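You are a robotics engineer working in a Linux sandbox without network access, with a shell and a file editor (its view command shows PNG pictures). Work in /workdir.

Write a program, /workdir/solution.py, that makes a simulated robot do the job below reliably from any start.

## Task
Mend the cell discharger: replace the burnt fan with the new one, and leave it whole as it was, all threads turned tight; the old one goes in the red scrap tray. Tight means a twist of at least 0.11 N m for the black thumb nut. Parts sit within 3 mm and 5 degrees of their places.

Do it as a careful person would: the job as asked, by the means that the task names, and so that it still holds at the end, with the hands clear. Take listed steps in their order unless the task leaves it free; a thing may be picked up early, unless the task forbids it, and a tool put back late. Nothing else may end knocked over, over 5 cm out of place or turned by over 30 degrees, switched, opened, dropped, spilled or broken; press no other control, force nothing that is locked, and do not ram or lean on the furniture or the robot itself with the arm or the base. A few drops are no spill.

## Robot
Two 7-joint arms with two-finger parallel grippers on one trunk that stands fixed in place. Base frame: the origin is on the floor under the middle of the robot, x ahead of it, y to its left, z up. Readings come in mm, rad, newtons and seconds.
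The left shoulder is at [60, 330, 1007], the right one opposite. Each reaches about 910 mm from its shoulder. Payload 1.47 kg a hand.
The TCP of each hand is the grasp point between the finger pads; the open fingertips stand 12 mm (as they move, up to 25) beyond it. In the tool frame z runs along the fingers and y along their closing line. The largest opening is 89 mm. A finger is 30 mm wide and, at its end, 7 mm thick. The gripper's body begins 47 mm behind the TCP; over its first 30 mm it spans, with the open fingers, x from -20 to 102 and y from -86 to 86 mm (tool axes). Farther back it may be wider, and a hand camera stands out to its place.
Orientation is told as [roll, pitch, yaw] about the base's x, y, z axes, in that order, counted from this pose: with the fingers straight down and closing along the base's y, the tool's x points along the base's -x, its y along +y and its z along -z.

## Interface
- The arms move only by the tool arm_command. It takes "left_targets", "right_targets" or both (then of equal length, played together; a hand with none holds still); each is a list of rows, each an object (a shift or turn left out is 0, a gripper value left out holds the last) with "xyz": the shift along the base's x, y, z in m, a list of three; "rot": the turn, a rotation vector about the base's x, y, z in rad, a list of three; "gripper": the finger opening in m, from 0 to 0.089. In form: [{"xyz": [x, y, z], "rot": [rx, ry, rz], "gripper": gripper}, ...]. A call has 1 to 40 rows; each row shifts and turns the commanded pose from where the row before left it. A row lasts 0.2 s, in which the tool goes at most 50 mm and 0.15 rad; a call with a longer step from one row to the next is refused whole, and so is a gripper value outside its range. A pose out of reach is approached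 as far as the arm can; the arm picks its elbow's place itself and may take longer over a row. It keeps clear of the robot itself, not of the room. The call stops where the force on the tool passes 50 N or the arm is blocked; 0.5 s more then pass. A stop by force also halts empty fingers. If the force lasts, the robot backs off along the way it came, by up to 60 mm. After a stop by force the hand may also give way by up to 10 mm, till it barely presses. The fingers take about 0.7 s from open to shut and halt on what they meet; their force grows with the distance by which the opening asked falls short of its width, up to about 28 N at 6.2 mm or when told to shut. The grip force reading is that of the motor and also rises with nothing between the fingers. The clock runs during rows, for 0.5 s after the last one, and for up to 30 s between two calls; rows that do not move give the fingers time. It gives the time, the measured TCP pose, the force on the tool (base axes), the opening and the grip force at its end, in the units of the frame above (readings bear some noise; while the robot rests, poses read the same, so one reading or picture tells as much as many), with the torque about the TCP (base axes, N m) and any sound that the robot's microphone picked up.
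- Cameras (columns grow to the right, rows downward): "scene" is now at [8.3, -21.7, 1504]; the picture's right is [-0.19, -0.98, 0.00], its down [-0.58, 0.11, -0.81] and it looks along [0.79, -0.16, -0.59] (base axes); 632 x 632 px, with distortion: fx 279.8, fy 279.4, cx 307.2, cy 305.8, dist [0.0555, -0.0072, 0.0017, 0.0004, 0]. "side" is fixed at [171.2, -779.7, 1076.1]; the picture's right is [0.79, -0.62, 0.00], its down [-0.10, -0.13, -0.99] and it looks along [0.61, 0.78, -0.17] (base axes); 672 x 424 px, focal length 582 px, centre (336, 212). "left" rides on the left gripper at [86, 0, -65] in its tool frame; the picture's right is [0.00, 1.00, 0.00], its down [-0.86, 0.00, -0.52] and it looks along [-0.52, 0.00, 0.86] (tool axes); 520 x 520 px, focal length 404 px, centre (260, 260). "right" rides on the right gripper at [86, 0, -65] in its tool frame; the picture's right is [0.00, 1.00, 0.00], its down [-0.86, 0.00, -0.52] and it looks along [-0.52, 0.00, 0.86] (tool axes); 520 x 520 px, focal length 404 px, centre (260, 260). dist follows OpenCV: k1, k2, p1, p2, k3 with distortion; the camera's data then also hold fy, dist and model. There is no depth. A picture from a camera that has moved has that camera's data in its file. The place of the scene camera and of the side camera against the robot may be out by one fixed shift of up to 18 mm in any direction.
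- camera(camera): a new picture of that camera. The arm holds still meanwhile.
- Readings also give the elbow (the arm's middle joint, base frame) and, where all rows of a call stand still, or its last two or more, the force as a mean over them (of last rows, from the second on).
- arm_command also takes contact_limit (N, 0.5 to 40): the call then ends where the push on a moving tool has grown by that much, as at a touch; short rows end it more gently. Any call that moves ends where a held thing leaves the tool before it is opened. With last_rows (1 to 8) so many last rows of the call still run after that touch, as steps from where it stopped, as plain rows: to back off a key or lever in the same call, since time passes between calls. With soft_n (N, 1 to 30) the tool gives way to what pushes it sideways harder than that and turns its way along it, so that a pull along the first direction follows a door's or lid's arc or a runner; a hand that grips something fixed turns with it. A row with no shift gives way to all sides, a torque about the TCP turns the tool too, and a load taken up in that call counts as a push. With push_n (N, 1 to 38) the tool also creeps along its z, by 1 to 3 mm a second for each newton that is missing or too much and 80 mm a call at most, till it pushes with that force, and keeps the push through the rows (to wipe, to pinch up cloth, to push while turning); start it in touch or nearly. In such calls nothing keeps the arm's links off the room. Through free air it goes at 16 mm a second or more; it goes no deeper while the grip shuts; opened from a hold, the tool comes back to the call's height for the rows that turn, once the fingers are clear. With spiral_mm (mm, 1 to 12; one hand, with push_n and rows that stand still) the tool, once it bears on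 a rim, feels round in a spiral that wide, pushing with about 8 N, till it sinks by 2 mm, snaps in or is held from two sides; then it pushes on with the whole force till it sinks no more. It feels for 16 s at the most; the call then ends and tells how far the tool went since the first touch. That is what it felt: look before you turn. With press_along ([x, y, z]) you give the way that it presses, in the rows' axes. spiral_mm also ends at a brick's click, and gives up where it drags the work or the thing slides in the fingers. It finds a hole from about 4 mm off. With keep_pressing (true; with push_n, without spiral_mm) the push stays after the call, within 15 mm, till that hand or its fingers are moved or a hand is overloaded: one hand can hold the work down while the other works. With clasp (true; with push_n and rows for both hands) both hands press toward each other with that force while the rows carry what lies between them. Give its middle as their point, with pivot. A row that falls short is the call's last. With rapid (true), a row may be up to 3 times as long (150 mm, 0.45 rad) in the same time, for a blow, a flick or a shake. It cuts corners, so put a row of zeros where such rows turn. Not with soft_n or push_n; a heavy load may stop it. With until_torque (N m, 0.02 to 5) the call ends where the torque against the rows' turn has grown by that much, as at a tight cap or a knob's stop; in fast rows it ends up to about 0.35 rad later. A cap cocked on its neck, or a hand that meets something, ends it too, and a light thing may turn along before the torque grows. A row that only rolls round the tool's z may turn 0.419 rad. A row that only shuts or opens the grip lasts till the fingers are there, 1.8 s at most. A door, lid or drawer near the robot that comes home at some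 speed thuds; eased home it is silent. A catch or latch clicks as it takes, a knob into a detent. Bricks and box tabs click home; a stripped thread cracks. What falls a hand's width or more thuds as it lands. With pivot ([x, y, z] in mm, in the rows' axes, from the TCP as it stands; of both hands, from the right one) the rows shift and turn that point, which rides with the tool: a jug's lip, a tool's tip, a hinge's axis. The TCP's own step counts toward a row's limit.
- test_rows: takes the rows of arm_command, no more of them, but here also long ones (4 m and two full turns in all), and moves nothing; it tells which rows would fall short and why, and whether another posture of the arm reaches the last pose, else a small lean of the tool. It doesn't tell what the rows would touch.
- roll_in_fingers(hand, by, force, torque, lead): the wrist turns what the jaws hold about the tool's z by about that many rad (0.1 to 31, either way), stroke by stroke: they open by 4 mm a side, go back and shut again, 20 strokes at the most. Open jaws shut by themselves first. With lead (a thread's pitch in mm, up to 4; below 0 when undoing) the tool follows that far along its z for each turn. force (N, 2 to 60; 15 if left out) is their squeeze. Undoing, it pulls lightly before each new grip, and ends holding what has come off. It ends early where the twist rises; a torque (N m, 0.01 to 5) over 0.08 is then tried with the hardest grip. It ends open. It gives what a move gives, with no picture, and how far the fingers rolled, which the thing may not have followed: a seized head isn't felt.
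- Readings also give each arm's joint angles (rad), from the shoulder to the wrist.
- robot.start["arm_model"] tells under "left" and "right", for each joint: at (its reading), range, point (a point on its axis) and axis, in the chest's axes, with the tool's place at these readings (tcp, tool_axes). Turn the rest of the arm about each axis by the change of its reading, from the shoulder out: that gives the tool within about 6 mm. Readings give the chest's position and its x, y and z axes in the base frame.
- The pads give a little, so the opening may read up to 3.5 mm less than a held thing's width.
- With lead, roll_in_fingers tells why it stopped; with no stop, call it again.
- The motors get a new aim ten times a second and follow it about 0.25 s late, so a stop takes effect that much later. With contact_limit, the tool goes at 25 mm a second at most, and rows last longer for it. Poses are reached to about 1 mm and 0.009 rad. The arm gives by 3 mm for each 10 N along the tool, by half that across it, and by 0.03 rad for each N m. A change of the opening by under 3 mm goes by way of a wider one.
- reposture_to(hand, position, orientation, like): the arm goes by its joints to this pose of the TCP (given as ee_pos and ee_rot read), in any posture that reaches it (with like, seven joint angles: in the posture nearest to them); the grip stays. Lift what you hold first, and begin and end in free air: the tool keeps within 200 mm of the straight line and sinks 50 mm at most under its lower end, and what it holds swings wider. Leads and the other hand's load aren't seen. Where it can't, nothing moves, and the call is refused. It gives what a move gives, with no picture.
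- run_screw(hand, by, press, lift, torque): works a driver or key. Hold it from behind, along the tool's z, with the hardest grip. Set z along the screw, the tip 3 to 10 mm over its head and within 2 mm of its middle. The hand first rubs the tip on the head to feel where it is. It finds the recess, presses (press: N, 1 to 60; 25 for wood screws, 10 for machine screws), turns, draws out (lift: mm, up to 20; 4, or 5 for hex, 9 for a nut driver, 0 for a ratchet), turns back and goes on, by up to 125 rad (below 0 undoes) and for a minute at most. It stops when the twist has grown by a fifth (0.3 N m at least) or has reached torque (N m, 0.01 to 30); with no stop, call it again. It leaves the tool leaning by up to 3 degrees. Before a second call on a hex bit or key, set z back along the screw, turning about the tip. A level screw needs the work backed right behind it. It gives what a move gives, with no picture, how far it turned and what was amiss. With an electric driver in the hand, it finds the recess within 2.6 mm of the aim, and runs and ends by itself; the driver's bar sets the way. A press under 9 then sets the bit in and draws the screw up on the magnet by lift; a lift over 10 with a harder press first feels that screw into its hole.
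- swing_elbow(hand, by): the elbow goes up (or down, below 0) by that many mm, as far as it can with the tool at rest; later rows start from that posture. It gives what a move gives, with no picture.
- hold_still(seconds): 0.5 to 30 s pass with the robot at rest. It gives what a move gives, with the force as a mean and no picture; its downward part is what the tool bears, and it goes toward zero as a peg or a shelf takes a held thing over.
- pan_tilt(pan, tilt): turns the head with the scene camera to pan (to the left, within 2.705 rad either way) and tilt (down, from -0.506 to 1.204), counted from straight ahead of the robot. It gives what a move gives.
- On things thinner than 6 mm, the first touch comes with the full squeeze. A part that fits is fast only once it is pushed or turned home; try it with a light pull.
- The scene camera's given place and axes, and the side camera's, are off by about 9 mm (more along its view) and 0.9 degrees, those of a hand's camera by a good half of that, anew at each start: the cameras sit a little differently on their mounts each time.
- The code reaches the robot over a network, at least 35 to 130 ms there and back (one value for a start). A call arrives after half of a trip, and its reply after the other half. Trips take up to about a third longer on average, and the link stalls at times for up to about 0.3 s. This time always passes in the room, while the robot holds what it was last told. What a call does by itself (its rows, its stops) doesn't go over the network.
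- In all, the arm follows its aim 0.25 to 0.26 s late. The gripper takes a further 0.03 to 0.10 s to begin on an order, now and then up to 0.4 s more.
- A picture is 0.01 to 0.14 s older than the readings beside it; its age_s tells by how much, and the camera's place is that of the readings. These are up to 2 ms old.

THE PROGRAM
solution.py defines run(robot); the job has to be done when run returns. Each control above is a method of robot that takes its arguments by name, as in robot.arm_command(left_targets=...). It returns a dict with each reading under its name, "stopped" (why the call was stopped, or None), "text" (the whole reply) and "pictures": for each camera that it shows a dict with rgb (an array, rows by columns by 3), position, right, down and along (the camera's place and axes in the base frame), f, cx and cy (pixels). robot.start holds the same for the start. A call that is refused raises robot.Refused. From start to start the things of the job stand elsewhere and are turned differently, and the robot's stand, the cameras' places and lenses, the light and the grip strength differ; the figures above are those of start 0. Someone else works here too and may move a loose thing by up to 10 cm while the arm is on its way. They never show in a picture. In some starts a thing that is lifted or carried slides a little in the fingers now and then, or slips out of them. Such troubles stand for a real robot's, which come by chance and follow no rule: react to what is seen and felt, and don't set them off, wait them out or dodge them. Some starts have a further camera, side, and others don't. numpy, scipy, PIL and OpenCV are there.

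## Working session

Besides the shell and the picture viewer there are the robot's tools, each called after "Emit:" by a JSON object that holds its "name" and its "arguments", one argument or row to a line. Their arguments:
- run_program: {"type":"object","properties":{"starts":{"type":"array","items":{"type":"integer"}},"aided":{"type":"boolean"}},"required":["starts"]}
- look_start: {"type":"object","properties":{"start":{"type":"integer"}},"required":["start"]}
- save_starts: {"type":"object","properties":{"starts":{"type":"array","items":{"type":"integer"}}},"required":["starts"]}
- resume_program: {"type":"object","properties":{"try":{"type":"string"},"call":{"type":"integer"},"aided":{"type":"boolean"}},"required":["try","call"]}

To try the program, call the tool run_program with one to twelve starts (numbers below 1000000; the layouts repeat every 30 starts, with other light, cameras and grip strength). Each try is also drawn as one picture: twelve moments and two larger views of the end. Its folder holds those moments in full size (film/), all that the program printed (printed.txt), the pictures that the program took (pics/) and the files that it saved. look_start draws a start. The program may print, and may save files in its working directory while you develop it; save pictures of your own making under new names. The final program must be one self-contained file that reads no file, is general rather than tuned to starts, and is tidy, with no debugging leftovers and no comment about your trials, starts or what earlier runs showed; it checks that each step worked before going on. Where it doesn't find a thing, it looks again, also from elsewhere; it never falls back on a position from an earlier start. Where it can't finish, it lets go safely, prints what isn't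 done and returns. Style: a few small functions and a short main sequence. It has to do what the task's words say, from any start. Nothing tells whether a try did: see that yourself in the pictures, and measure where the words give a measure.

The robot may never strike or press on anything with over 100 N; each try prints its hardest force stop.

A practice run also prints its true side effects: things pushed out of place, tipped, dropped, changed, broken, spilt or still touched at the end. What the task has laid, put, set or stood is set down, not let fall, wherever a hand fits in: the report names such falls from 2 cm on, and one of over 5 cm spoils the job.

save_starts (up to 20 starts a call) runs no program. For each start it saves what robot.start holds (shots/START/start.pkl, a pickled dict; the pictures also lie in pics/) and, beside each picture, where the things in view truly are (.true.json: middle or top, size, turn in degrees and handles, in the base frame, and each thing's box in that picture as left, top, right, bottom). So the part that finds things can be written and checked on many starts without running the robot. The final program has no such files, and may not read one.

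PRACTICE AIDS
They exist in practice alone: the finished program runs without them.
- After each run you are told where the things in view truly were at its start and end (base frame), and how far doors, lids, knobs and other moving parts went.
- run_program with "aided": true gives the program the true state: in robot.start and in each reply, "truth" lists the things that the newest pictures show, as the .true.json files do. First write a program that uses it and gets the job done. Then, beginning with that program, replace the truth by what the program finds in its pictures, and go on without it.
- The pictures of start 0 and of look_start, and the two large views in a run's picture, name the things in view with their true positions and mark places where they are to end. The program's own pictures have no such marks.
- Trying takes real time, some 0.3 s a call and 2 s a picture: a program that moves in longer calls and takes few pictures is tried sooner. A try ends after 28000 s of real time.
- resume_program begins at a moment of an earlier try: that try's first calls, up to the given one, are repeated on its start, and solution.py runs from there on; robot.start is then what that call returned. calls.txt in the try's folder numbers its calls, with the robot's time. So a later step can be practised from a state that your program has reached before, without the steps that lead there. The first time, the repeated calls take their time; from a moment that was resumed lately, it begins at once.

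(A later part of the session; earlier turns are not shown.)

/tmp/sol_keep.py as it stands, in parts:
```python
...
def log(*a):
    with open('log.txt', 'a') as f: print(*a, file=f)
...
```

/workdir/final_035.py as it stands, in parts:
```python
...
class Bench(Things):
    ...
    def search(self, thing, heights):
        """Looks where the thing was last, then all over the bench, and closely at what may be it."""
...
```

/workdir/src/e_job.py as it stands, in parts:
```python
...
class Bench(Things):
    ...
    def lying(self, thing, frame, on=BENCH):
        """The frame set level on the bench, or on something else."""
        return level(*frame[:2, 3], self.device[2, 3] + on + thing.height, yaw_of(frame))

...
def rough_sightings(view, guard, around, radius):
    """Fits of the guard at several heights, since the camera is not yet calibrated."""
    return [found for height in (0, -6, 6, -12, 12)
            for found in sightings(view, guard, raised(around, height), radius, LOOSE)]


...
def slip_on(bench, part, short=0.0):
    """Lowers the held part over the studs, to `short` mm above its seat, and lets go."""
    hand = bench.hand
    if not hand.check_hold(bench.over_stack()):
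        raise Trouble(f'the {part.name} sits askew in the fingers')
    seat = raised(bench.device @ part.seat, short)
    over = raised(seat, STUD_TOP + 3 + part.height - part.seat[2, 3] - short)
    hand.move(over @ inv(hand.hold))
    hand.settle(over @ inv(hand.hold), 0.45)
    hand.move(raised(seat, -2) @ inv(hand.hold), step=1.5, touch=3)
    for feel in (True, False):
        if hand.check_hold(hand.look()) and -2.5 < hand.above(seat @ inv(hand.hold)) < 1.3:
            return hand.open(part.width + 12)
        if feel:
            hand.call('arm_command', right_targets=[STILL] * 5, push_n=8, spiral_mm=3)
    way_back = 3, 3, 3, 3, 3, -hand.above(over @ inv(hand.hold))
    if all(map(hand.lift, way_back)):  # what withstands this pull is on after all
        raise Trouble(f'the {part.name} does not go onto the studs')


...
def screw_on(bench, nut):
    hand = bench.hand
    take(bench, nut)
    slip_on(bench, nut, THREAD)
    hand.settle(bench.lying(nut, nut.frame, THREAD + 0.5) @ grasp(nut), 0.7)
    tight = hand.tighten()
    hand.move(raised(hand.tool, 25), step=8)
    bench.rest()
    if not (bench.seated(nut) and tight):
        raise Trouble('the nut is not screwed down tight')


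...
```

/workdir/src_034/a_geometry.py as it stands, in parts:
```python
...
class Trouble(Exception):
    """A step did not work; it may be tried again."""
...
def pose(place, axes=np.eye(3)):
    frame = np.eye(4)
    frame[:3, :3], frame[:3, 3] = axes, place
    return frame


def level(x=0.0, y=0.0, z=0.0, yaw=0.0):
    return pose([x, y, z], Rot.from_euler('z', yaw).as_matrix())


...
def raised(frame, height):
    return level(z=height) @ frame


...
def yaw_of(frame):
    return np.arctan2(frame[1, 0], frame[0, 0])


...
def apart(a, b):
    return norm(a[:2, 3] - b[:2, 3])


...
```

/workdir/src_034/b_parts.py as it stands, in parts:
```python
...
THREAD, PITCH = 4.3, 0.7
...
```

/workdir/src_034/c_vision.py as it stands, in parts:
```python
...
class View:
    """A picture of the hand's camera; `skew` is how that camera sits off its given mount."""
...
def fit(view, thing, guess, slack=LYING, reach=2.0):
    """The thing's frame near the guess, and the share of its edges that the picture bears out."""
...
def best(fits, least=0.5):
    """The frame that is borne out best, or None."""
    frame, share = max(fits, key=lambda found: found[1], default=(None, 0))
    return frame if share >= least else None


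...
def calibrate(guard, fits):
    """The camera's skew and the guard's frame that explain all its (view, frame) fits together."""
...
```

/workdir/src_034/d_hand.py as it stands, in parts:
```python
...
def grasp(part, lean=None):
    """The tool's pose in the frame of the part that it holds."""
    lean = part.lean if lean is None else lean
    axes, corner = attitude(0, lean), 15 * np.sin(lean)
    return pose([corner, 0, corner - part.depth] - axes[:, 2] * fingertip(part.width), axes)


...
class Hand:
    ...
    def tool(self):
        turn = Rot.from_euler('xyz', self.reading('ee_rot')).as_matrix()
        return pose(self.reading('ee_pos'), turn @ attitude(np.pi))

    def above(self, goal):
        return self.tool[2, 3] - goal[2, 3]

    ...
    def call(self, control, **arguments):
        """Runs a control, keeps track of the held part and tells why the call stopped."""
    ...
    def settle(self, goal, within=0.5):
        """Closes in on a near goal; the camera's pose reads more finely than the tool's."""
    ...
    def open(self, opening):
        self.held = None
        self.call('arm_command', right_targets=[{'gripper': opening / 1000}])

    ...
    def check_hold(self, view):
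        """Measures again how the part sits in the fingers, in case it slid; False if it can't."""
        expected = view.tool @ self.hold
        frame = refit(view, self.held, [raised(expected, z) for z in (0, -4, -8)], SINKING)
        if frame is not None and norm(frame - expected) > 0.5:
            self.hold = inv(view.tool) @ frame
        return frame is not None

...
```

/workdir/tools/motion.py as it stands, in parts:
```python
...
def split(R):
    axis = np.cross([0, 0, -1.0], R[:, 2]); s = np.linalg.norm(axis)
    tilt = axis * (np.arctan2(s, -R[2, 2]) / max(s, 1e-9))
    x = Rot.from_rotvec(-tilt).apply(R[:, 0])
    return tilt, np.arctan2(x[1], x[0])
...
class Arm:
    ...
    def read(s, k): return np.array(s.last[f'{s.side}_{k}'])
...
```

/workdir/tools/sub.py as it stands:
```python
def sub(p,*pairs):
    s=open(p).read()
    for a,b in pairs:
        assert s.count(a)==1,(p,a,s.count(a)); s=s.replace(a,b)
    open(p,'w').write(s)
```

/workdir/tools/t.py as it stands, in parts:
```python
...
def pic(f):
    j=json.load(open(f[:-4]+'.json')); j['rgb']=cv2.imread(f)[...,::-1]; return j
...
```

View /tmp/m503.png

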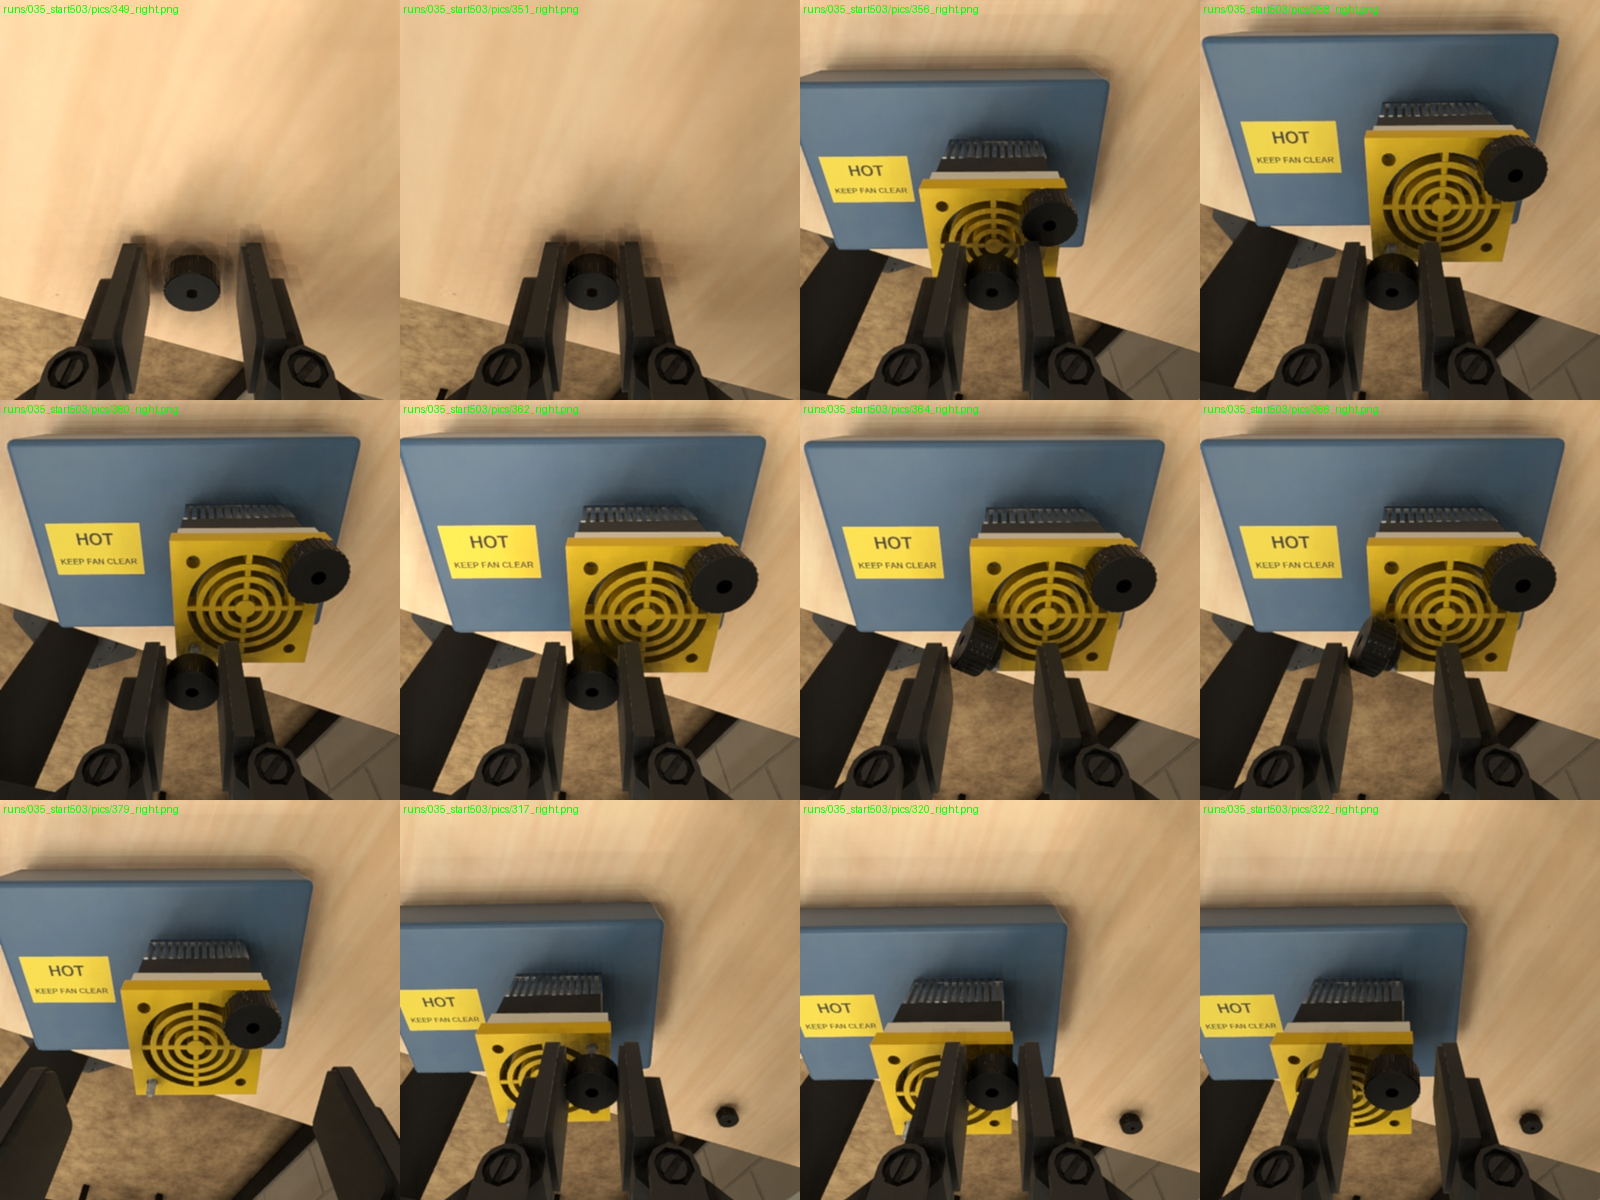

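```bash
cd /workdir && python - <<'E'
from PIL import Image,ImageDraw
ns=(317,320,322,358,360,362,364,366)
M=Image.new('RGB',(1600,800))
for k,n in enumerate(ns):
    i=Image.open(f'runs/035_start503/pics/{n:03d}_right.png').convert('RGB').crop((180,280,330,430)).resize((400,400),Image.BICUBIC).point(lambda v:255*(v/255)**0.6)
    ImageDraw.Draw(i).text((3,3),str(n),fill=(0,255,0))
    M.paste(i,(k%4*400,k//4*400))
M.save('/tmp/z503.png')
E
cat tools/t.py | head -40; grep -h -A14 "slip_on>settle>look\|slip_on>move" runs/034_start*/log.txt | head -60 | cut -c1-220
```

```text
import json,glob,pickle,time,sys,os
for f in sorted(glob.glob('/workdir/src/[a-c]_*.py')): exec(open(f).read())
np.set_printoptions(precision=2,suppress=True,linewidth=200)
def pic(f):
    j=json.load(open(f[:-4]+'.json')); j['rgb']=cv2.imread(f)[...,::-1]; return j
def show(T): return np.r_[T[:3,3],Rot.from_matrix(T[:3,:3]).as_euler('xyz',degrees=True)]
K=Things(); nuts,guard,screen,burnt,fan=K.nuts,K.guard,K.filter,K.burnt,K.fan
def draw(v,part,T,sc=2):
    im=cv2.resize(v.rgb[...,::-1].astype('uint8'),None,fx=sc,fy=sc,interpolation=cv2.INTER_CUBIC)
    p,q,a,w=trace(v,part,T,.8)
    for u,k in zip(v.pixels(T,p),w): cv2.circle(im,tuple(int(x) for x in (u+.5)*sc),1,(0,255,0) if k>.3 else (0,0,255),-1)
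    return im
def nth(run,k): return sorted(glob.glob(f'/workdir/runs/{run}/pics/*_right.png'))[k]
def state(run): return pickle.load(open(f'/workdir/runs/{run}/state.pkl','rb'))
#162 put_on>slip_on>move [709.6, -278.5, 884.8] [0.0, 0.0, -2.896] F [0.5, -0.1, 0.3] o 50.0 j -0.1 0.0 -0.2 t 648.3
#163 put_on>slip_on>settle PIC51 [ 710.13 -278.8   884.69]
#164 slip_on>settle>approach>move contact_limit=10 [709.6, -278.5, 884.8] [0.0, 0.0, -2.896] F [0.9, 0.6, -0.1] o 50.0 j -0.1 0.0 -0.2 t 649.6
#165 put_on>slip_on>settle PIC52 [ 710.14 -278.69  884.78]
#166 slip_on>settle>approach>move contact_limit=10 [709.2, -278.6, 884.0] [0.0, 0.0, -2.896] F [0.0, -0.5, 0.5] o 50.0 j -0.1 0.0 -0.2 t 651.0
#167 put_on>slip_on>settle PIC53 [ 709.43 -278.6   883.89]
#168 put_on>slip_on>move contact_limit=3 [709.6, -278.2, 837.6] [0.0, 0.0, -2.896] F [0.4, 0.0, 0.2] o 50.0 j -0.1 0.1 -0.2 t 658.5 stopped in row 34 (right hand): touch
#169 put_on>slip_on PIC54 [ 709.95 -278.46  837.58]
   FIT put_on>slip_on>check_hold>refit [ 709.75 -278.69  832.55    0.1    -0.1    14.05] s0.64 [0.64, 0.56, 0.56]
   ABOVE put_on>slip_on 0.2
#170 put_on>slip_on>open [709.6, -278.2, 837.5] [0.0, 0.0, -2.896] F [-0.3, 0.9, 0.5] o 62.0 j -0.1 0.1 -0.2 t 660.0
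#171 put_on>move [709.9, -278.2, 867.9] [0.0, 0.0, -2.896] F [-0.1, 0.5, -0.5] o 62.0 j -0.1 0.1 -0.2 t 661.8
#172 go>travel>rise>move [709.8, -278.4, 900.3] [0.0, 0.0, -2.896] F [-0.5, 0.5, -1.0] o 62.0 j -0.1 0.1 -0.2 t 663.0
#173 look_from>go>travel>move [709.8, -278.4, 900.2] [0.0, 0.0, -2.896] F [-0.4, -0.1, -0.5] o 87.9 j -0.1 0.1 -0.2 t 664.6
#174 go>travel>approach>move contact_limit=10 [709.2, -279.6, 886.5] [0.0, 0.0, -2.896] F [0.1, -0.6, -0.4] o 87.9 j -0.1 0.1 -0.2 t 666.2
#175 put_on>seated>over_stack>look_from PIC55 [ 709.44 -279.76  886.3 ]
   FIT put_on>seated>over_stack [ 691.17 -205.87  787.45    0.      0.     13.99] s1.00 []
   DEVICE [ 709.34 -278.69  848.45    0.      0.     13.9 ]
   FIT put_on>seated [ 709.87 -278.6   832.45    0.      0.     13.96] s0.91 []
==STEP put_on dust filter
#176 look_from>go>travel>move [514.0, -165.9, 918.6] [0.003, 0.541, -2.794] F [-0.5, 0.3, -1.0] o 87.9 j 0.1 0.0 -0.0 t 668.6
--
#193 put_on>slip_on>move [709.9, -278.7, 883.6] [0.002, -0.002, -2.894] F [-0.2, -0.3, 0.1] o 53.2 j -0.1 0.1 -0.2 t 706.4
#194 put_on>slip_on>settle PIC63 [ 710.15 -278.97  883.86]
#195 slip_on>settle>approach>move contact_limit=10 [709.0, -278.4, 882.9] [0.002, -0.001, -2.894] F [-0.2, 0.6, -0.8] o 53.2 j -0.1 0.1 -0.2 t 707.7
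#196 put_on>slip_on>settle PIC64 [ 709.29 -279.11  882.72]
#197 slip_on>settle>approach>move contact_limit=10 [709.0, -278.6, 883.9] [0.002, -0.001, -2.894] F [0.0, -1.5, -1.1] o 53.2 j -0.1 0.1 -0.2 t 709.0
#198 put_on>slip_on>settle PIC65 [ 709.18 -278.9   883.72]
#199 put_on>slip_on>move contact_limit=3 [709.1, -278.1, 870.8] [0.002, -0.002, -2.894] F [-0.5, 0.2, 0.6] o 53.2 j -0.1 0.1 -0.2 t 711.9 stopped in row 11 (right hand): touch
#200 put_on>slip_on PIC66 [ 709.55 -278.3   870.96]
   FIT put_on>slip_on>check_hold>refit [ 709.58 -278.48  855.08    0.02   -0.24   13.8 ] s0.99 [0.99, 0.06]
   ABOVE put_on>slip_on 14.5
#201 put_on>slip_on push_n=8 [707.2, -279.4, 856.1] [0.002, -0.003, -2.882] F [3.5, -4.0, 5.2] o 52.8 j -0.1 0.1 -0.2 t 730.4 the right tool went since the first touch: [-2.1, -1.4, -0.2]
#202 put_on>slip_on PIC67 [ 707.48 -279.81  855.96]
   FIT put_on>slip_on>check_hold>refit [ 707.48 -280.    840.19   -0.02   -0.11   14.51] s0.94 [0.94, 0.04]
   ABOVE put_on>slip_on -0.2
#203 put_on>slip_on>open [707.2, -279.4, 855.9] [0.002, -0.003, -2.883] F [0.1, -0.9, 0.3] o 64.8 j -0.1 0.1 -0.2 t 732.1
#204 put_on>move [704.2, -275.5, 880.9] [0.0, -0.012, -2.866] F [0.3, 0.7, 0.3] o 64.8 j -0.1 0.1 -0.2 t 733.9
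#205 look_from>go>travel>move [709.1, -279.8, 900.2] [-0.002, -0.014, -2.897] F [0.3, 0.4, 0.6] o 87.7 j -0.1 0.1 -0.2 t 735.1
#206 go>travel>approach>move contact_limit=10 [709.5, -278.8, 887.0] [-0.005, 0.005, -2.897] F [-0.6, -0.1, 0.1] o 87.7 j -0.1 0.1 -0.2 t 736.7
#207 put_on>seated>over_stack>look_from PIC68 [ 709.67 -279.11  887.12]
   FIT put_on>seated>over_stack [ 690.43 -206.9   787.45    0.      0.     13.26] s1.00 []
   DEVICE [ 707.66 -279.95  848.45    0.      0.     13.16]
--
#225 put_on>slip_on>move [708.2, -278.8, 882.5] [0.005, 0.004, -2.903] F [0.4, -0.5, -0.7] o 56.1 j -0.2 0.1 -0.2 t 765.8
#226 put_on>slip_on>settle PIC76 [ 708.46 -279.31  882.43]
#227 put_on>slip_on>move contact_limit=3 [708.3, -279.4, 863.1] [0.005, 0.002, -2.903] F [0.2, 0.2, 3.4] o 56.1 j -0.2 0.2 -0.2 t 769.9
#228 put_on>slip_on PIC77 [ 708.5  -279.67  863.23]
   FIT put_on>slip_on>check_hold>refit [ 707.86 -280.04  848.62    0.01    0.04   13.32] s0.89 [0.15, 0.15]
   ABOVE put_on>slip_on 0.0
#229 put_on>slip_on>open [708.1, -279.3, 861.5] [0.005, 0.002, -2.903] F [0.0, -0.8, 1.6] o 68.2 j -0.2 0.2 -0.2 t 771.4
#230 put_on>move [707.5, -279.3, 891.6] [0.005, 0.002, -2.903] F [0.0, -0.3, 0.1] o 68.2 j -0.2 0.1 -0.2 t 773.2
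#231 look_from>go>travel>move [708.4, -280.3, 900.3] [0.005, 0.002, -2.911] F [0.5, 0.2, -0.6] o 88.0 j -0.2 0.1 -0.2 t 774.4
#232 go>travel>approach>move contact_limit=10 [707.9, -279.2, 886.2] [0.005, 0.002, -2.911] F [-0.3, 0.3, -0.2] o 88.0 j -0.2 0.1 -0.2 t 776.0
#233 put_on>seated>over_stack>look_from PIC78 [ 708.01 -279.58  886.23]
   FIT put_on>seated>over_stack [ 690.5  -207.05  787.45    0.      0.     13.29] s1.00 []
   DEVICE [ 707.77 -280.09  848.45    0.      0.     13.19]
   FIT put_on>seated [ 707.76 -280.25  848.45    0.      0.     13.37] s0.97 []
==STEP screw_on thumb nut
#234 look_from>go>travel>move [499.7, -354.8, 917.8] [-0.003, 0.543, 3.087] F [0.4, 0.2, -0.2] o 88.0 j -0.3 -0.3 0.2 t 778.5
```

View /tmp/z503.png

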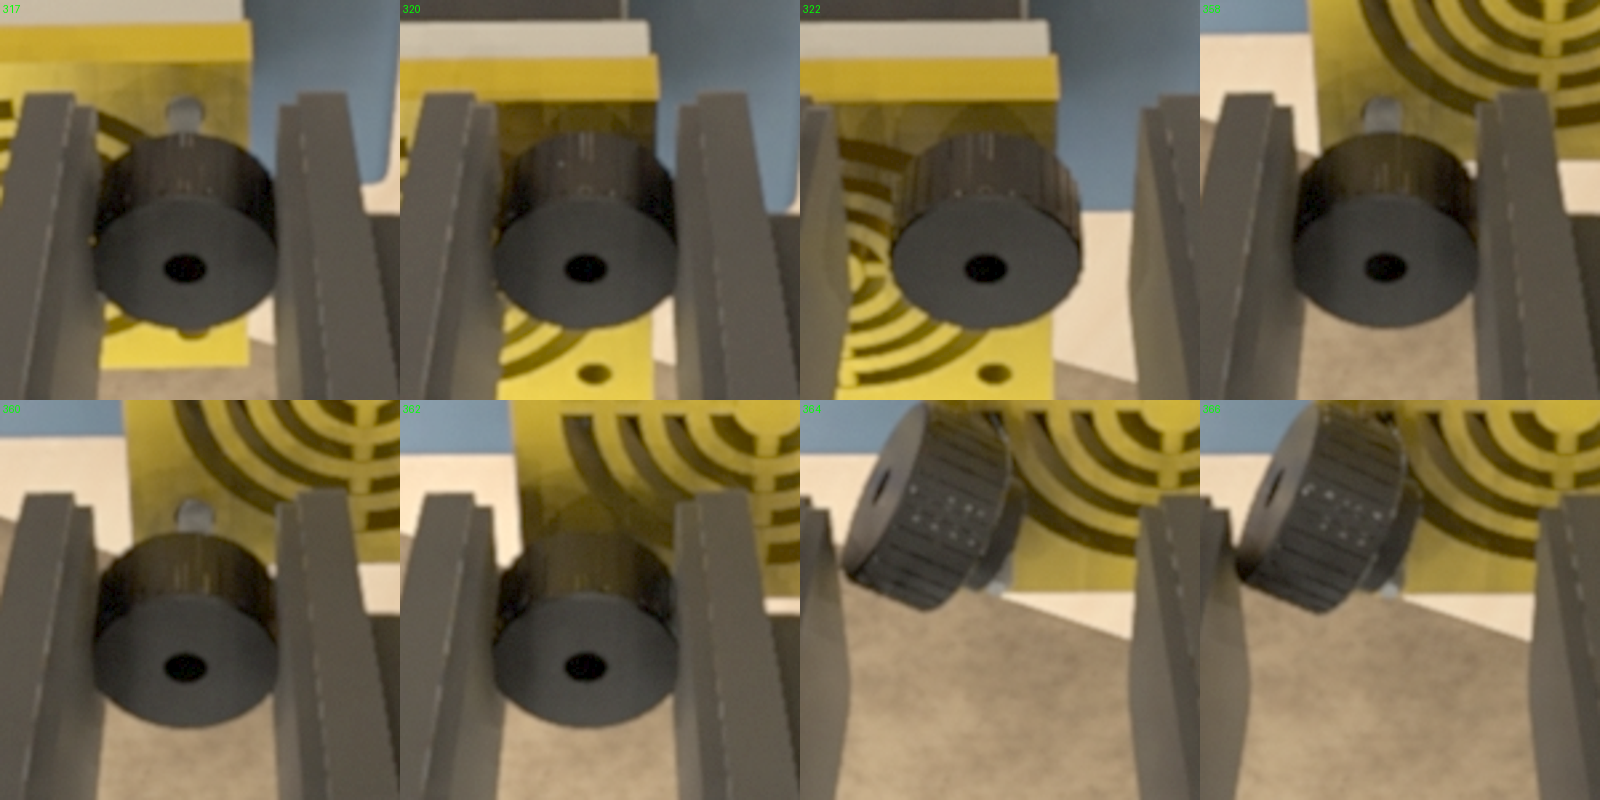

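```bash
cd /workdir && cmp solution.py final_035.py && cat > solution.py <<'E'
def show(tag, r):
    print(tag, r['time_s'], r['right_ee_pos'], r['right_ee_rot'], 'F', r['right_ft_force'], 'T', r['right_ft_torque'], 'o', r['right_opening'], r['stopped'])
    print('   ', [l[:300] for l in r['text'].split('\n') if not l.startswith(('left_', 'right_', 'chest', 'head', 'time_s'))])
def run(robot):
    show('start', robot.start)
    print(robot.camera(camera='right')['pictures']['right']['position'])
    show('open', robot.arm_command(right_targets=[{'gripper': 0.032}]))
    print(robot.camera(camera='right')['pictures']['right']['position'])
E
```

```text
(no output)
```

Emit:
{"name": "resume_program", "arguments": {
  "try": "runs/035_start503",
  "call": 331,
  "aided": true
}}

```text
start 503: the program ran to its end; ended at 996 s after 3 calls; force stops 0; side effects: none; picture: runs/036_start503/film.png
truly, at the start (base frame, mm): cell discharger middle [681.0, -144.0, 798.0], turned -66.0 degrees; new fan middle [689.0, -335.0, 750.0], turned -129.0 degrees; dust filter middle [691.0, -167.0, 836.0], turned -66.0 degrees; fan guard middle [691.0, -167.0, 844.0], turned -66.0 degrees; black thumb nut middle [665.0, -157.0, 855.0], turned -66.0 degrees; black thumb nut middle [718.0, -177.0, 855.0], turned -66.0 degrees; burnt fan middle [691.0, -167.0, 822.0], turned -66.0 degrees; scrap top [672.0, 63.0, 744.0], turned -112.0 degrees
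truly, at the end (base frame, mm): cell discharger middle [681.0, -146.0, 798.0], turned -66.0 degrees; new fan middle [691.0, -168.0, 822.0], turned -65.0 degrees; dust filter middle [692.0, -169.0, 836.0], turned -66.0 degrees; fan guard middle [691.0, -168.0, 844.0], turned -66.0 degrees; black thumb nut middle [569.0, -137.0, 751.0], turned 13.0 degrees; black thumb nut middle [718.0, -178.0, 855.0], turned -105.0 degrees; burnt fan middle [675.0, 65.0, 754.0], turned -57.0 degrees; scrap top [672.0, 63.0, 744.0], turned -112.0 degrees; red scrap tray middle [672.0, 63.0, 754.0], turned -112.0 degrees; new carbon filter middle [931.0, -86.0, 745.0], turned 20.0 degrees; discharger leaflet middle [949.0, -367.0, 873.0], turned -90.0 degrees
start 994.4 [664.6, -158.4, 879.4] [0.0, 0.002, -2.721] F [0.0, -1.3, -3.8] T [-0.01, -0.02, -0.03] o 19.8 stopped in row 7 (right hand): the force on the tool changed by as much as was asked; the commanded pose now lies on the row's line, as far along as the tool got
    ["right joints allow a turn about the tool's z of: [3.491, -3.142]", "stopped in row 7 (right hand): the force on the tool changed by as much as was asked; the commanded pose now lies on the row's line, as far along as the tool got"]
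[ 742.8 -123.3  944.3]
open 996.3 [665.4, -156.9, 882.7] [0.0, 0.007, -2.718] F [0.0, -1.0, 0.3] T [-0.02, 0.0, 0.02] o 32.0 None
    ["right joints allow a turn about the tool's z of: [3.491, -3.142]", 'heard: thud']
[ 743.  -122.   948.2]
```

```bash
cd /workdir && cp final_035.py solution.py && ls runs | tail -3
```

```text
035_start510
035_start511
036_start503
```

```bash
cd /workdir && cat > solution.py <<'E'
def show(tag, r):
    print(tag, r['time_s'], r['right_ee_pos'], r['right_ee_rot'], 'F', r['right_ft_force'], 'T', r['right_ft_torque'], 'o', r['right_opening'], r['stopped'])
    print('   ', [l[:200] for l in r['text'].split('\n') if not l.startswith(('left_', 'right_', 'right j', 'chest', 'head', 'time_s'))])
def look(robot):
    r = robot.camera(camera='right')
    print(r['pictures']['right']['position'], [(t['name'][:9], t['centre'], t['tilt']) for t in r.get('truth', []) if 'nut' in t['name'] or t['name'] == 'cell discharger'])
def run(robot):
    look(robot)
    show('turn', robot.arm_command(right_targets=[{'rot': [0, 0, -0.1]}] * 6, push_n=6))
    look(robot)
    show('open', robot.arm_command(right_targets=[{'gripper': 0.032}]))
    look(robot)
    show('roll', robot.roll_in_fingers(hand='right', by=31, force=30, lead=0.7, torque=0.15))
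    look(robot)
E
```

```text
(no output)
```

Emit:
{"name": "resume_program", "arguments": {
  "try": "runs/035_start503",
  "call": 331,
  "aided": true
}}

```text
start 503: the program ran to its end; ended at 1017 s after 7 calls; force stops 0; side effects: dc nut0 on the floor; dc base is still touched; picture: runs/037_start503/film.png
truly, at the start (base frame, mm): cell discharger middle [681.0, -144.0, 798.0], turned -66.0 degrees; new fan middle [689.0, -335.0, 750.0], turned -129.0 degrees; dust filter middle [691.0, -167.0, 836.0], turned -66.0 degrees; fan guard middle [691.0, -167.0, 844.0], turned -66.0 degrees; black thumb nut middle [665.0, -157.0, 855.0], turned -66.0 degrees; black thumb nut middle [718.0, -177.0, 855.0], turned -66.0 degrees; burnt fan middle [691.0, -167.0, 822.0], turned -66.0 degrees; scrap top [672.0, 63.0, 744.0], turned -112.0 degrees
truly, at the end (base frame, mm): cell discharger middle [681.0, -145.0, 798.0], turned -66.0 degrees; new fan middle [691.0, -168.0, 822.0], turned -65.0 degrees; dust filter middle [692.0, -169.0, 836.0], turned -66.0 degrees; fan guard middle [691.0, -168.0, 844.0], turned -66.0 degrees; black thumb nut middle [718.0, -178.0, 855.0], turned -105.0 degrees; burnt fan middle [675.0, 65.0, 754.0], turned -57.0 degrees; scrap top [672.0, 63.0, 744.0], turned -112.0 degrees; red scrap tray middle [672.0, 63.0, 754.0], turned -112.0 degrees; new carbon filter middle [931.0, -86.0, 745.0], turned 20.0 degrees; discharger leaflet middle [949.0, -367.0, 873.0], turned -90.0 degrees
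[ 742.8 -123.3  944.3] [('cell disc', [681.0, -146.0, 798.0], 0), ('black thu', [665.0, -158.0, 859.0], 0), ('black thu', [718.0, -178.0, 855.0], 0)]
turn 996.2 [666.4, -156.6, 883.2] [0.0, 0.014, 2.965] F [1.3, -0.6, 5.5] T [-0.03, -0.05, 0.02] o 19.8 None
    []
[ 750.3 -171.6  949.2] [('cell disc', [681.0, -146.0, 798.0], 0), ('black thu', [667.0, -157.0, 863.0], 1), ('black thu', [718.0, -178.0, 855.0], 0)]
open 997.6 [666.3, -156.0, 883.3] [0.0, 0.014, 2.965] F [-0.1, 0.0, 0.3] T [-0.02, 0.04, -0.01] o 32.3 None
    []
[ 750.1 -171.1  949.1] [('cell disc', [681.0, -146.0, 798.0], 0), ('black thu', [678.0, -153.0, 857.0], 90), ('black thu', [718.0, -178.0, 855.0], 0)]
roll 1017.2 [666.3, -155.6, 880.3] [0.002, 0.005, -2.798] F [-0.2, 0.6, 0.5] T [-0.01, 0.0, -0.01] o 0.0 the grip shut on nothing
    ['heard: thud', 'fingers rolled: 2.618', 'strokes: 2', 'stopped: the grip shut on nothing']
[ 746.7 -126.6  945.6] [('cell disc', [681.0, -145.0, 798.0], 0), ('black thu', [232.0, -243.0, 7.0], 180), ('black thu', [718.0, -178.0, 855.0], 0)]
```

```bash
cd /workdir && cp final_035.py solution.py && ls runs/037_start503/pics; grep -h -B3 -A12 "push_n=6" runs/034_start*/log.txt | grep -E "push_n=6" | cut -c1-220; echo; echo "force at the nut's touch stop in earlier logs:"; grep -h "screw_on>slip_on>move contact_limit=3" runs/0{27,28,30}_start*/log.txt | sed -E 's/.* F \[([^]]*)\].*/\1/' | awk -F, '{print $3}' | sort -n | tr '\n' ' '
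```

```text
364_right.json
364_right.png
366_right.json
366_right.png
368_right.json
368_right.png
370_right.json
370_right.png
#268 screw_on>slip_on push_n=6 [732.9, -295.0, 877.2] [-0.007, -0.005, 2.784] F [-2.2, 2.0, 6.6] o 19.7 j -0.3 0.2 0.3 t 845.5
#327 screw_on>slip_on push_n=6 [686.8, -272.0, 879.8] [-0.012, 0.01, 2.733] F [5.3, 1.1, 6.4] o 20.2 j -0.2 0.1 0.4 t 1118.9
#297 screw_on>slip_on push_n=6 [657.7, -147.6, 879.4] [0.005, -0.002, 2.93] F [-6.3, -3.5, 4.6] o 19.8 j -0.0 0.0 0.5 t 840.7
#354 screw_on>slip_on push_n=6 [605.8, -126.5, 878.6] [-0.002, -0.009, 2.918] F [-2.8, -2.2, 5.8] o 20.1 j -0.1 0.0 0.6 t 1094.5
#303 screw_on>slip_on push_n=6 [671.4, -173.3, 877.7] [-0.009, -0.002, 2.63] F [-6.0, -0.6, 6.2] o 20.4 j -0.2 0.1 0.7 t 866.1
#356 screw_on>slip_on push_n=6 [630.2, -138.0, 879.4] [-0.016, 0.033, 2.607] F [0.1, 0.2, 5.6] o 19.0 j -0.1 0.0 0.8 t 1124.0
#283 screw_on>slip_on push_n=6 [719.8, -147.5, 877.5] [0.0, 0.003, 2.838] F [-0.8, -0.8, 6.4] o 20.1 j -0.2 0.1 0.5 t 819.1
#343 screw_on>slip_on push_n=6 [668.8, -122.5, 879.7] [0.002, 0.009, 2.85] F [1.2, -3.5, 5.9] o 20.1 j -0.1 0.0 0.6 t 1085.0

force at the nut's touch stop in earlier logs:
 -3.9  -2.8  -2.6  -2.5  -2.4  -2.4  -2.0  -1.4  -0.8  -0.7  -0.6  -0.6  -0.5  -0.5  -0.4  -0.4  -0.3  -0.3  -0.3  -0.2  -0.2  -0.2  -0.2  -0.2  -0.2  -0.1  -0.1  -0.1  -0.1  0.0  0.0  0.0  0.0  0.1  0.1  0.2  0.2  0.2  0.2  0.3  0.3  0.3  0.3  0.4  0.5  0.5  0.5  0.5  0.5  0.5  0.5  0.5  0.6  0.6  0.7  0.7  0.7  0.7  0.7  0.7  0.8  0.8  0.8  0.9  1.0  1.0  1.1  1.1  1.1  1.3 
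```

```bash
cd /workdir && cat > solution.py <<'E'
STILL = {'xyz': [0, 0, 0]}
def show(tag, r):
    print(tag, r['time_s'], r['right_ee_pos'], r['right_ee_rot'], 'F', r['right_ft_force'], 'o', r['right_opening'], r['stopped'])
    print('   ', [l[:200] for l in r['text'].split('\n') if not l.startswith(('left_', 'right_', 'right j', 'chest', 'head', 'time_s'))])
def look(robot):
    r = robot.camera(camera='right')
    print(r['pictures']['right']['position'], [(t['name'][:9], t['centre'], t['tilt']) for t in r.get('truth', []) if 'nut' in t['name'] or t['name'] == 'cell discharger'])
def run(robot):
    for press in ({'push_n': 4}, {'push_n': 8, 'spiral_mm': 3}):
        r = robot.arm_command(right_targets=[STILL] * 5, **press)
        show('press', r)
        look(robot)
        if r['right_ee_pos'][2] < 880.7: break
    show('open', robot.arm_command(right_targets=[{'gripper': 0.032}]))
    look(robot)
    show('roll', robot.roll_in_fingers(hand='right', by=31, force=30, lead=0.7, torque=0.15))
    look(robot)
E
```

```text
(no output)
```

Emit:
{"name": "resume_program", "arguments": {
  "try": "runs/035_start503",
  "call": 331,
  "aided": true
}}

```text
start 503: the program ran to its end; ended at 1077 s after 8 calls; force stops 0; side effects: none; picture: runs/038_start503/film.png
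truly, at the start (base frame, mm): cell discharger middle [681.0, -144.0, 798.0], turned -66.0 degrees; new fan middle [689.0, -335.0, 750.0], turned -129.0 degrees; dust filter middle [691.0, -167.0, 836.0], turned -66.0 degrees; fan guard middle [691.0, -167.0, 844.0], turned -66.0 degrees; black thumb nut middle [665.0, -157.0, 855.0], turned -66.0 degrees; black thumb nut middle [718.0, -177.0, 855.0], turned -66.0 degrees; burnt fan middle [691.0, -167.0, 822.0], turned -66.0 degrees; scrap top [672.0, 63.0, 744.0], turned -112.0 degrees
truly, at the end (base frame, mm): cell discharger middle [681.0, -146.0, 798.0], turned -66.0 degrees; new fan middle [691.0, -168.0, 822.0], turned -65.0 degrees; dust filter middle [691.0, -169.0, 836.0], turned -66.0 degrees; fan guard middle [691.0, -169.0, 844.0], turned -66.0 degrees; black thumb nut middle [665.0, -158.0, 857.0], turned -114.0 degrees; black thumb nut middle [718.0, -178.0, 855.0], turned -104.0 degrees; burnt fan middle [675.0, 65.0, 754.0], turned -57.0 degrees; scrap top [672.0, 63.0, 744.0], turned -112.0 degrees; red scrap tray middle [672.0, 63.0, 754.0], turned -112.0 degrees; new carbon filter middle [931.0, -86.0, 745.0], turned 20.0 degrees; discharger leaflet middle [949.0, -367.0, 873.0], turned -90.0 degrees
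press 996.0 [665.9, -156.1, 883.4] [0.0, 0.011, -2.718] F [2.4, 1.1, 3.3] o 19.8 None
    []
[ 743.6 -120.9  949. ] [('cell disc', [681.0, -146.0, 798.0], 0), ('black thu', [667.0, -156.0, 863.0], 1), ('black thu', [718.0, -178.0, 855.0], 0)]
press 1013.0 [659.8, -159.9, 880.0] [0.01, 0.026, -2.742] F [10.0, -3.5, 8.1] o 19.8 None
    ['the right tool went since the first touch: [-5.9, -3.7, -3.3]']
[ 737.3 -126.7  947. ] [('cell disc', [679.0, -146.0, 799.0], 2), ('black thu', [661.0, -160.0, 860.0], 1), ('black thu', [714.0, -180.0, 857.0], 2)]
open 1014.8 [662.1, -158.9, 881.3] [0.014, 0.035, -2.742] F [0.0, -0.4, -0.3] o 31.9 None
    []
[ 739.  -125.4  949.2] [('cell disc', [681.0, -146.0, 798.0], 0), ('black thu', [665.0, -158.0, 859.0], 0), ('black thu', [718.0, -178.0, 855.0], 0)]
roll 1076.7 [664.5, -158.5, 879.8] [0.002, 0.009, 0.421] F [0.8, 0.5, -0.7] o 30.7 None
    ['fingers rolled: 18.85', 'strokes: 7']
[ 586.  -193.8  945.2] [('cell disc', [681.0, -146.0, 798.0], 0), ('black thu', [665.0, -158.0, 857.0], 0), ('black thu', [718.0, -178.0, 855.0], 0)]
```

```bash
cd /workdir && cp final_035.py solution.py && python - <<'E'
import glob,re
for f in sorted(glob.glob('runs/02[78]_start*/log.txt')+glob.glob('runs/030_start*/log.txt')):
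    L=open(f).read().split('\n')
    for i,l in enumerate(L):
        if 'screw_on>slip_on>move contact_limit=3' in l:
            out=[]
            for m in L[i:i+14]:
                if m.startswith('#') and 'PIC' not in m:
                    g=re.search(r'\[([^]]*)\] \[[^]]*\] F \[([^]]*)\]',m)
                    z=g.group(1).split(',')[2]; F=g.group(2).split(',')[2]
                    out.append(f"{m.split()[1].split('>')[-1]} z{z} F{F}")
                    if '>open' in m: break
                elif 'ABOVE' in m: out.append('A'+m.split()[-1])
            Fz=float(out[0].split('F')[-1])
            if Fz<-1.2 or len(out)>3: print(f[5:17],' | '.join(out))
E
```

```text
027_start211 move z 881.8 F -0.4 | A2.1 | slip_on z 879.0 F 0.1 | A-0.7 | open z 879.0 F -0.6
027_start211 move z 883.3 F 0.2 | A2.8 | slip_on z 879.7 F 1.5 | A-0.3 | open z 879.7 F -0.5
027_start214 move z 881.8 F 0.3 | A2.2 | slip_on z 878.9 F 0.5 | A-0.7 | open z 879.1 F -0.1
027_start216 move z 881.7 F -0.4 | A1.7 | slip_on z 879.1 F -0.6 | A-0.2 | open z 879.7 F -1.0
027_start217 move z 883.3 F 0.8 | A3.4 | slip_on z 878.9 F 0.8 | A-0.2 | open z 879.0 F 0.3
027_start218 move z 878.3 F -1.4 | A-0.4 | open z 878.4 F -0.2
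027_start218 move z 881.1 F 0.0 | A2.6 | slip_on z 878.1 F 0.0 | A0.1 | open z 878.2 F 0.3
027_start219 move z 882.6 F 0.2 | A2.5 | slip_on z 879.6 F 0.8 | A-0.5 | open z 879.5 F -1.0
027_start220 move z 878.2 F -2.8 | A-0.6 | open z 880.6 F 0.0
027_start220 move z 879.5 F -2.6 | A-0.6 | open z 879.4 F -0.6
027_start238 move z 882.4 F 0.8 | A2.5 | slip_on z 879.6 F 0.0 | A0.2 | open z 879.6 F -0.4
027_start239 move z 882.5 F 1.0 | A2.7 | slip_on z 879.4 F 2.5 | A-0.4 | open z 879.3 F 0.0
028_start240 move z 880.0 F -2.5 | A0.2 | open z 881.1 F 0.0
028_start252 move z 880.1 F -3.9 | A-0.4 | open z 882.6 F 0.4
028_start257 move z 884.2 F 0.5 | A3.9 | slip_on z 880.8 F 2.4 | A0.5 | open z 880.6 F 0.3
028_start257 move z 883.5 F 0.6 | A3.9 | slip_on z 880.4 F 1.2 | A0.8 | open z 880.3 F 0.1
028_start259 move z 881.5 F 0.0 | A1.8 | slip_on z 879.0 F 5.9 | A-0.7 | open z 878.9 F 0.0
028_start260 move z 879.0 F -2.4 | A-0.5 | open z 881.6 F -0.1
028_start260 move z 878.8 F 0.7 | A2.1 | slip_on z 876.3 F 0.1 | A-0.4 | open z 876.2 F -0.3
028_start262 move z 879.0 F -2.4 | A-0.5 | open z 881.1 F -0.3
030_start11/ move z 881.1 F -0.2 | A1.6 | slip_on z 878.8 F 1.1 | A-0.7 | open z 878.8 F -0.5
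030_start11/ move z 881.6 F 0.5 | A1.6 | slip_on z 879.6 F 3.5 | A-0.4 | open z 879.2 F -0.6
030_start304 move z 882.1 F 0.4 | A2.4 | slip_on z 879.3 F 1.6 | A-0.4 | open z 878.9 F -0.9
030_start304 move z 880.2 F 0.1 | A2.4 | slip_on z 877.5 F 1.2 | A-0.3 | open z 877.5 F 0.3
030_start306 move z 882.8 F 0.7 | A2.6 | slip_on z 879.8 F 0.1 | A-0.4 | open z 879.7 F -0.8
030_start306 move z 881.3 F -0.7 | A1.6 | slip_on z 878.9 F 0.6 | A-0.3 | open z 878.7 F -0.7
030_start310 move z 882.4 F -0.5 | A2.3 | slip_on z 879.6 F 0.2 | A-0.5 | open z 879.6 F 0.3
030_start310 move z 882.2 F 1.1 | A1.9 | slip_on z 879.9 F 0.2 | A-0.4 | open z 880.0 F -0.3
030_start314 move z 881.5 F 0.5 | A1.7 | slip_on z 878.7 F 6.9 | A0.0 | open z 878.8 F 0.0
030_start317 move z 881.9 F 0.5 | A1.8 | slip_on z 879.2 F 0.2 | A-0.9 | open z 879.2 F 0.7
030_start317 move z 882.6 F 0.5 | A2.6 | slip_on z 879.5 F 0.8 | A-0.5 | open z 879.4 F 0.2
030_start318 move z 882.2 F -0.2 | A2.1 | slip_on z 879.2 F 0.5 | A-0.4 | open z 879.3 F -0.3
030_start328 move z 880.1 F -2.0 | A0.0 | open z 882.4 F 0.0
030_start328 move z 880.9 F -0.6 | A1.4 | slip_on z 878.7 F -2.3 | A-0.8 | open z 878.8 F 0.4
```

```bash
cd /workdir && cat tools/sub.py && python - <<'E'
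import sys; sys.path.insert(0,'tools')
from sub import sub
sub('src/e_job.py',
("""    for feel in (True, False):
        if hand.check_hold(hand.look()) and -2.5 < hand.above(seat @ inv(hand.hold)) < 1.3:
            return hand.open(part.width + 12)
        if feel:
            hand.call('arm_command', right_targets=[STILL] * 5, push_n=8, spiral_mm=3)
""",
"""    for press in ({'push_n': 4}, {'push_n': 8, 'spiral_mm': 3}):  # the arm springs back from a touch
        hand.call('arm_command', right_targets=[STILL] * 5, **press)
        if hand.check_hold(hand.look()) and -2.5 < hand.above(seat @ inv(hand.hold)) < 1.3:
            return hand.open(part.width + 12)
"""),
("""    hand.settle(bench.lying(nut, nut.frame, THREAD + 0.5) @ grasp(nut), 0.7)
""",
"""    frame = best([fit(hand.look(), nut, bench.lying(nut, nut.frame, THREAD), reach=5)], 0.35)
    if frame is None:
        raise Trouble('the nut does not stay on its stud')
    hand.settle(raised(frame, 0.5) @ grasp(nut), 0.7)
"""))
E
cat > /tmp/chk.py <<'E'
import sys,re
exec(open('/workdir/tools/t.py').read())
exec(open('/workdir/src/d_hand.py').read()); exec(open('/workdir/src/e_job.py').read())
from multiprocessing import Pool
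def one(run):
    fs=sorted(glob.glob(f'/workdir/runs/{run}/pics/*_right.png'))
    calls=[l.split()[-1] for l in open(f'/workdir/runs/{run}/calls.txt')]
    cams=[i for i,c in enumerate(calls) if c=='camera']
    assert len(cams)==len(fs)-1,(len(cams),len(fs))
    at={c:f for c,f in zip(cams,fs[1:])}
    mount=pose([86,0,-65],Rot.from_matrix(np.array([[0,1,0],[-.857,0,-.515],[-.515,0,.857]]).T).as_matrix())
    V=lambda f,skew=np.eye(4):View(pic(f),mount,skew)
    views=[V(f) for f in fs[1:10]]
    fr=best((x for v in views[:3] for x in rough_sightings(v,guard,level(*v.camera[:2,3],848),200)),.45)
    dev=level(*fr[:2,3],848,yaw_of(fr))
    fits=[(v,best(rough_sightings(v,guard,dev,30),.45)) for v in views[3:]+views[:3]]
    skew,dev=calibrate(guard,[p for p in fits if p[1] is not None])
    firsts=[i for i,c in enumerate(calls) if c=='roll_in_fingers' and calls[i-1]!='roll_in_fingers'][2:]
    out=[]; nut=nuts[0]
    for i in firsts:
        f=at[max(c for c in cams if c<i)]
        fl=[f]
        if '503' in run and i>330: fl+= [f.replace('366','364'),'/workdir/runs/037_start503/pics/368_right.png']+sorted(glob.glob('/workdir/runs/038_start503/pics/*_right.png'))[-2:-1]
        for f in fl:
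            v=V(f,skew); g=v.tool@inv(grasp(nut)); g=level(*g[:2,3],dev[2,3]+THREAD+14,yaw_of(g))
            res=[]
            for d in ((0,0),(3,0),(-3,0),(0,3),(0,-3),(3,3),(-3,-3)):
                T,s=fit(v,nut,level(*d)@g,reach=5); res.append((T,s))
            out.append(f"{f[14:]} off {(res[0][0]-g)[:2,3]} shares {np.array([s for _,s in res])} spread {np.array([apart(T,res[0][0]) for T,_ in res[1:]]).max():.2f}")
    return out
with Pool(4) as p:
    for o in p.map(one,[f'035_start{n}' for n in range(500,512)]): print(*o,sep='\n')
E
python /tmp/chk.py
```

```text
def sub(p,*pairs):
    s=open(p).read()
    for a,b in pairs:
        assert s.count(a)==1,(p,a,s.count(a)); s=s.replace(a,b)
    open(p,'w').write(s)
035_start500/pics/394_right.png off [-0.04  0.02] shares [0.78 0.78 0.78 0.76 0.78 0.15 0.78] spread 4.84
035_start500/pics/447_right.png off [0.42 0.19] shares [0.93 0.93 0.93 0.93 0.93 0.93 0.93] spread 0.00
035_start501/pics/341_right.png off [-0.29 -0.3 ] shares [0.81 0.81 0.81 0.18 0.81 0.16 0.81] spread 6.46
035_start501/pics/394_right.png off [ 0.25 -0.17] shares [0.9  0.9  0.9  0.9  0.9  0.09 0.9 ] spread 4.83
035_start502/pics/302_right.png off [ 0.04 -0.05] shares [0.85 0.85 0.85 0.85 0.85 0.18 0.85] spread 5.40
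035_start502/pics/351_right.png off [ 0.11 -0.03] shares [0.9 0.9 0.9 0.9 0.9 0.9 0.9] spread 0.00
035_start503/pics/322_right.png off [-0.18 -0.2 ] shares [0.76 0.76 0.76 0.76 0.76 0.19 0.76] spread 4.97
035_start503/pics/366_right.png off [ 0.11 -5.82] shares [0.12 0.15 0.09 0.16 0.12 0.16 0.09] spread 12.27
035_start503/pics/364_right.png off [1.39 6.37] shares [0.18 0.21 0.09 0.16 0.16 0.16 0.1 ] spread 16.08
037_start503/pics/368_right.png off [4.9  0.67] shares [0.18 0.24 0.24 0.18 0.18 0.21 0.16] spread 13.40
038_start503/pics/369_right.png off [1.88 0.64] shares [0.84 0.84 0.84 0.84 0.84 0.84 0.12] spread 7.39
035_start504/pics/349_right.png off [-0.93  0.26] shares [0.79 0.79 0.79 0.79 0.81 0.13 0.81] spread 5.74
035_start504/pics/398_right.png off [-0.3  -0.06] shares [0.9 0.9 0.9 0.9 0.9 0.9 0.9] spread 0.00
035_start505/pics/355_right.png off [0.54 0.12] shares [0.9  0.9  0.9  0.25 0.9  0.9  0.9 ] spread 4.18
035_start505/pics/405_right.png off [0.72 0.95] shares [0.85 0.85 0.85 0.85 0.21 0.13 0.18] spread 4.58
035_start506/pics/323_right.png off [ 0.01 -0.32] shares [0.74 0.74 0.74 0.74 0.74 0.15 0.74] spread 6.48
035_start506/pics/363_right.png off [-0.22 -0.05] shares [0.88 0.88 0.88 0.88 0.88 0.88 0.88] spread 0.00
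035_start507/pics/359_right.png off [ 0.96 -0.18] shares [0.82 0.82 0.81 0.09 0.82 0.81 0.82] spread 6.17
035_start507/pics/433_right.png off [-0.12 -0.78] shares [0.88 0.88 0.88 0.88 0.88 0.88 0.88] spread 0.00
035_start508/pics/337_right.png off [0.43 0.01] shares [0.78 0.78 0.78 0.78 0.78 0.18 0.78] spread 5.56
035_start508/pics/389_right.png off [-0.36  0.11] shares [0.76 0.76 0.76 0.76 0.76 0.1  0.76] spread 4.38
035_start509/pics/360_right.png off [-0.21 -0.06] shares [0.79 0.79 0.79 0.79 0.79 0.13 0.79] spread 5.90
035_start509/pics/410_right.png off [ 0.27 -0.18] shares [0.82 0.82 0.82 0.82 0.82 0.82 0.82] spread 0.00
035_start510/pics/354_right.png off [-0.24 -0.19] shares [0.81 0.81 0.81 0.21 0.81 0.18 0.81] spread 5.34
035_start510/pics/398_right.png off [ 0.77 -0.68] shares [0.74 0.75 0.74 0.74 0.75 0.74 0.75] spread 0.02
035_start511/pics/295_right.png off [ 0.65 -0.18] shares [0.78 0.78 0.78 0.78 0.78 0.78 0.78] spread 0.00
035_start511/pics/344_right.png off [ 0.49 -0.53] shares [0.88 0.9  0.88 0.88 0.9  0.88 0.88] spread 0.00
```

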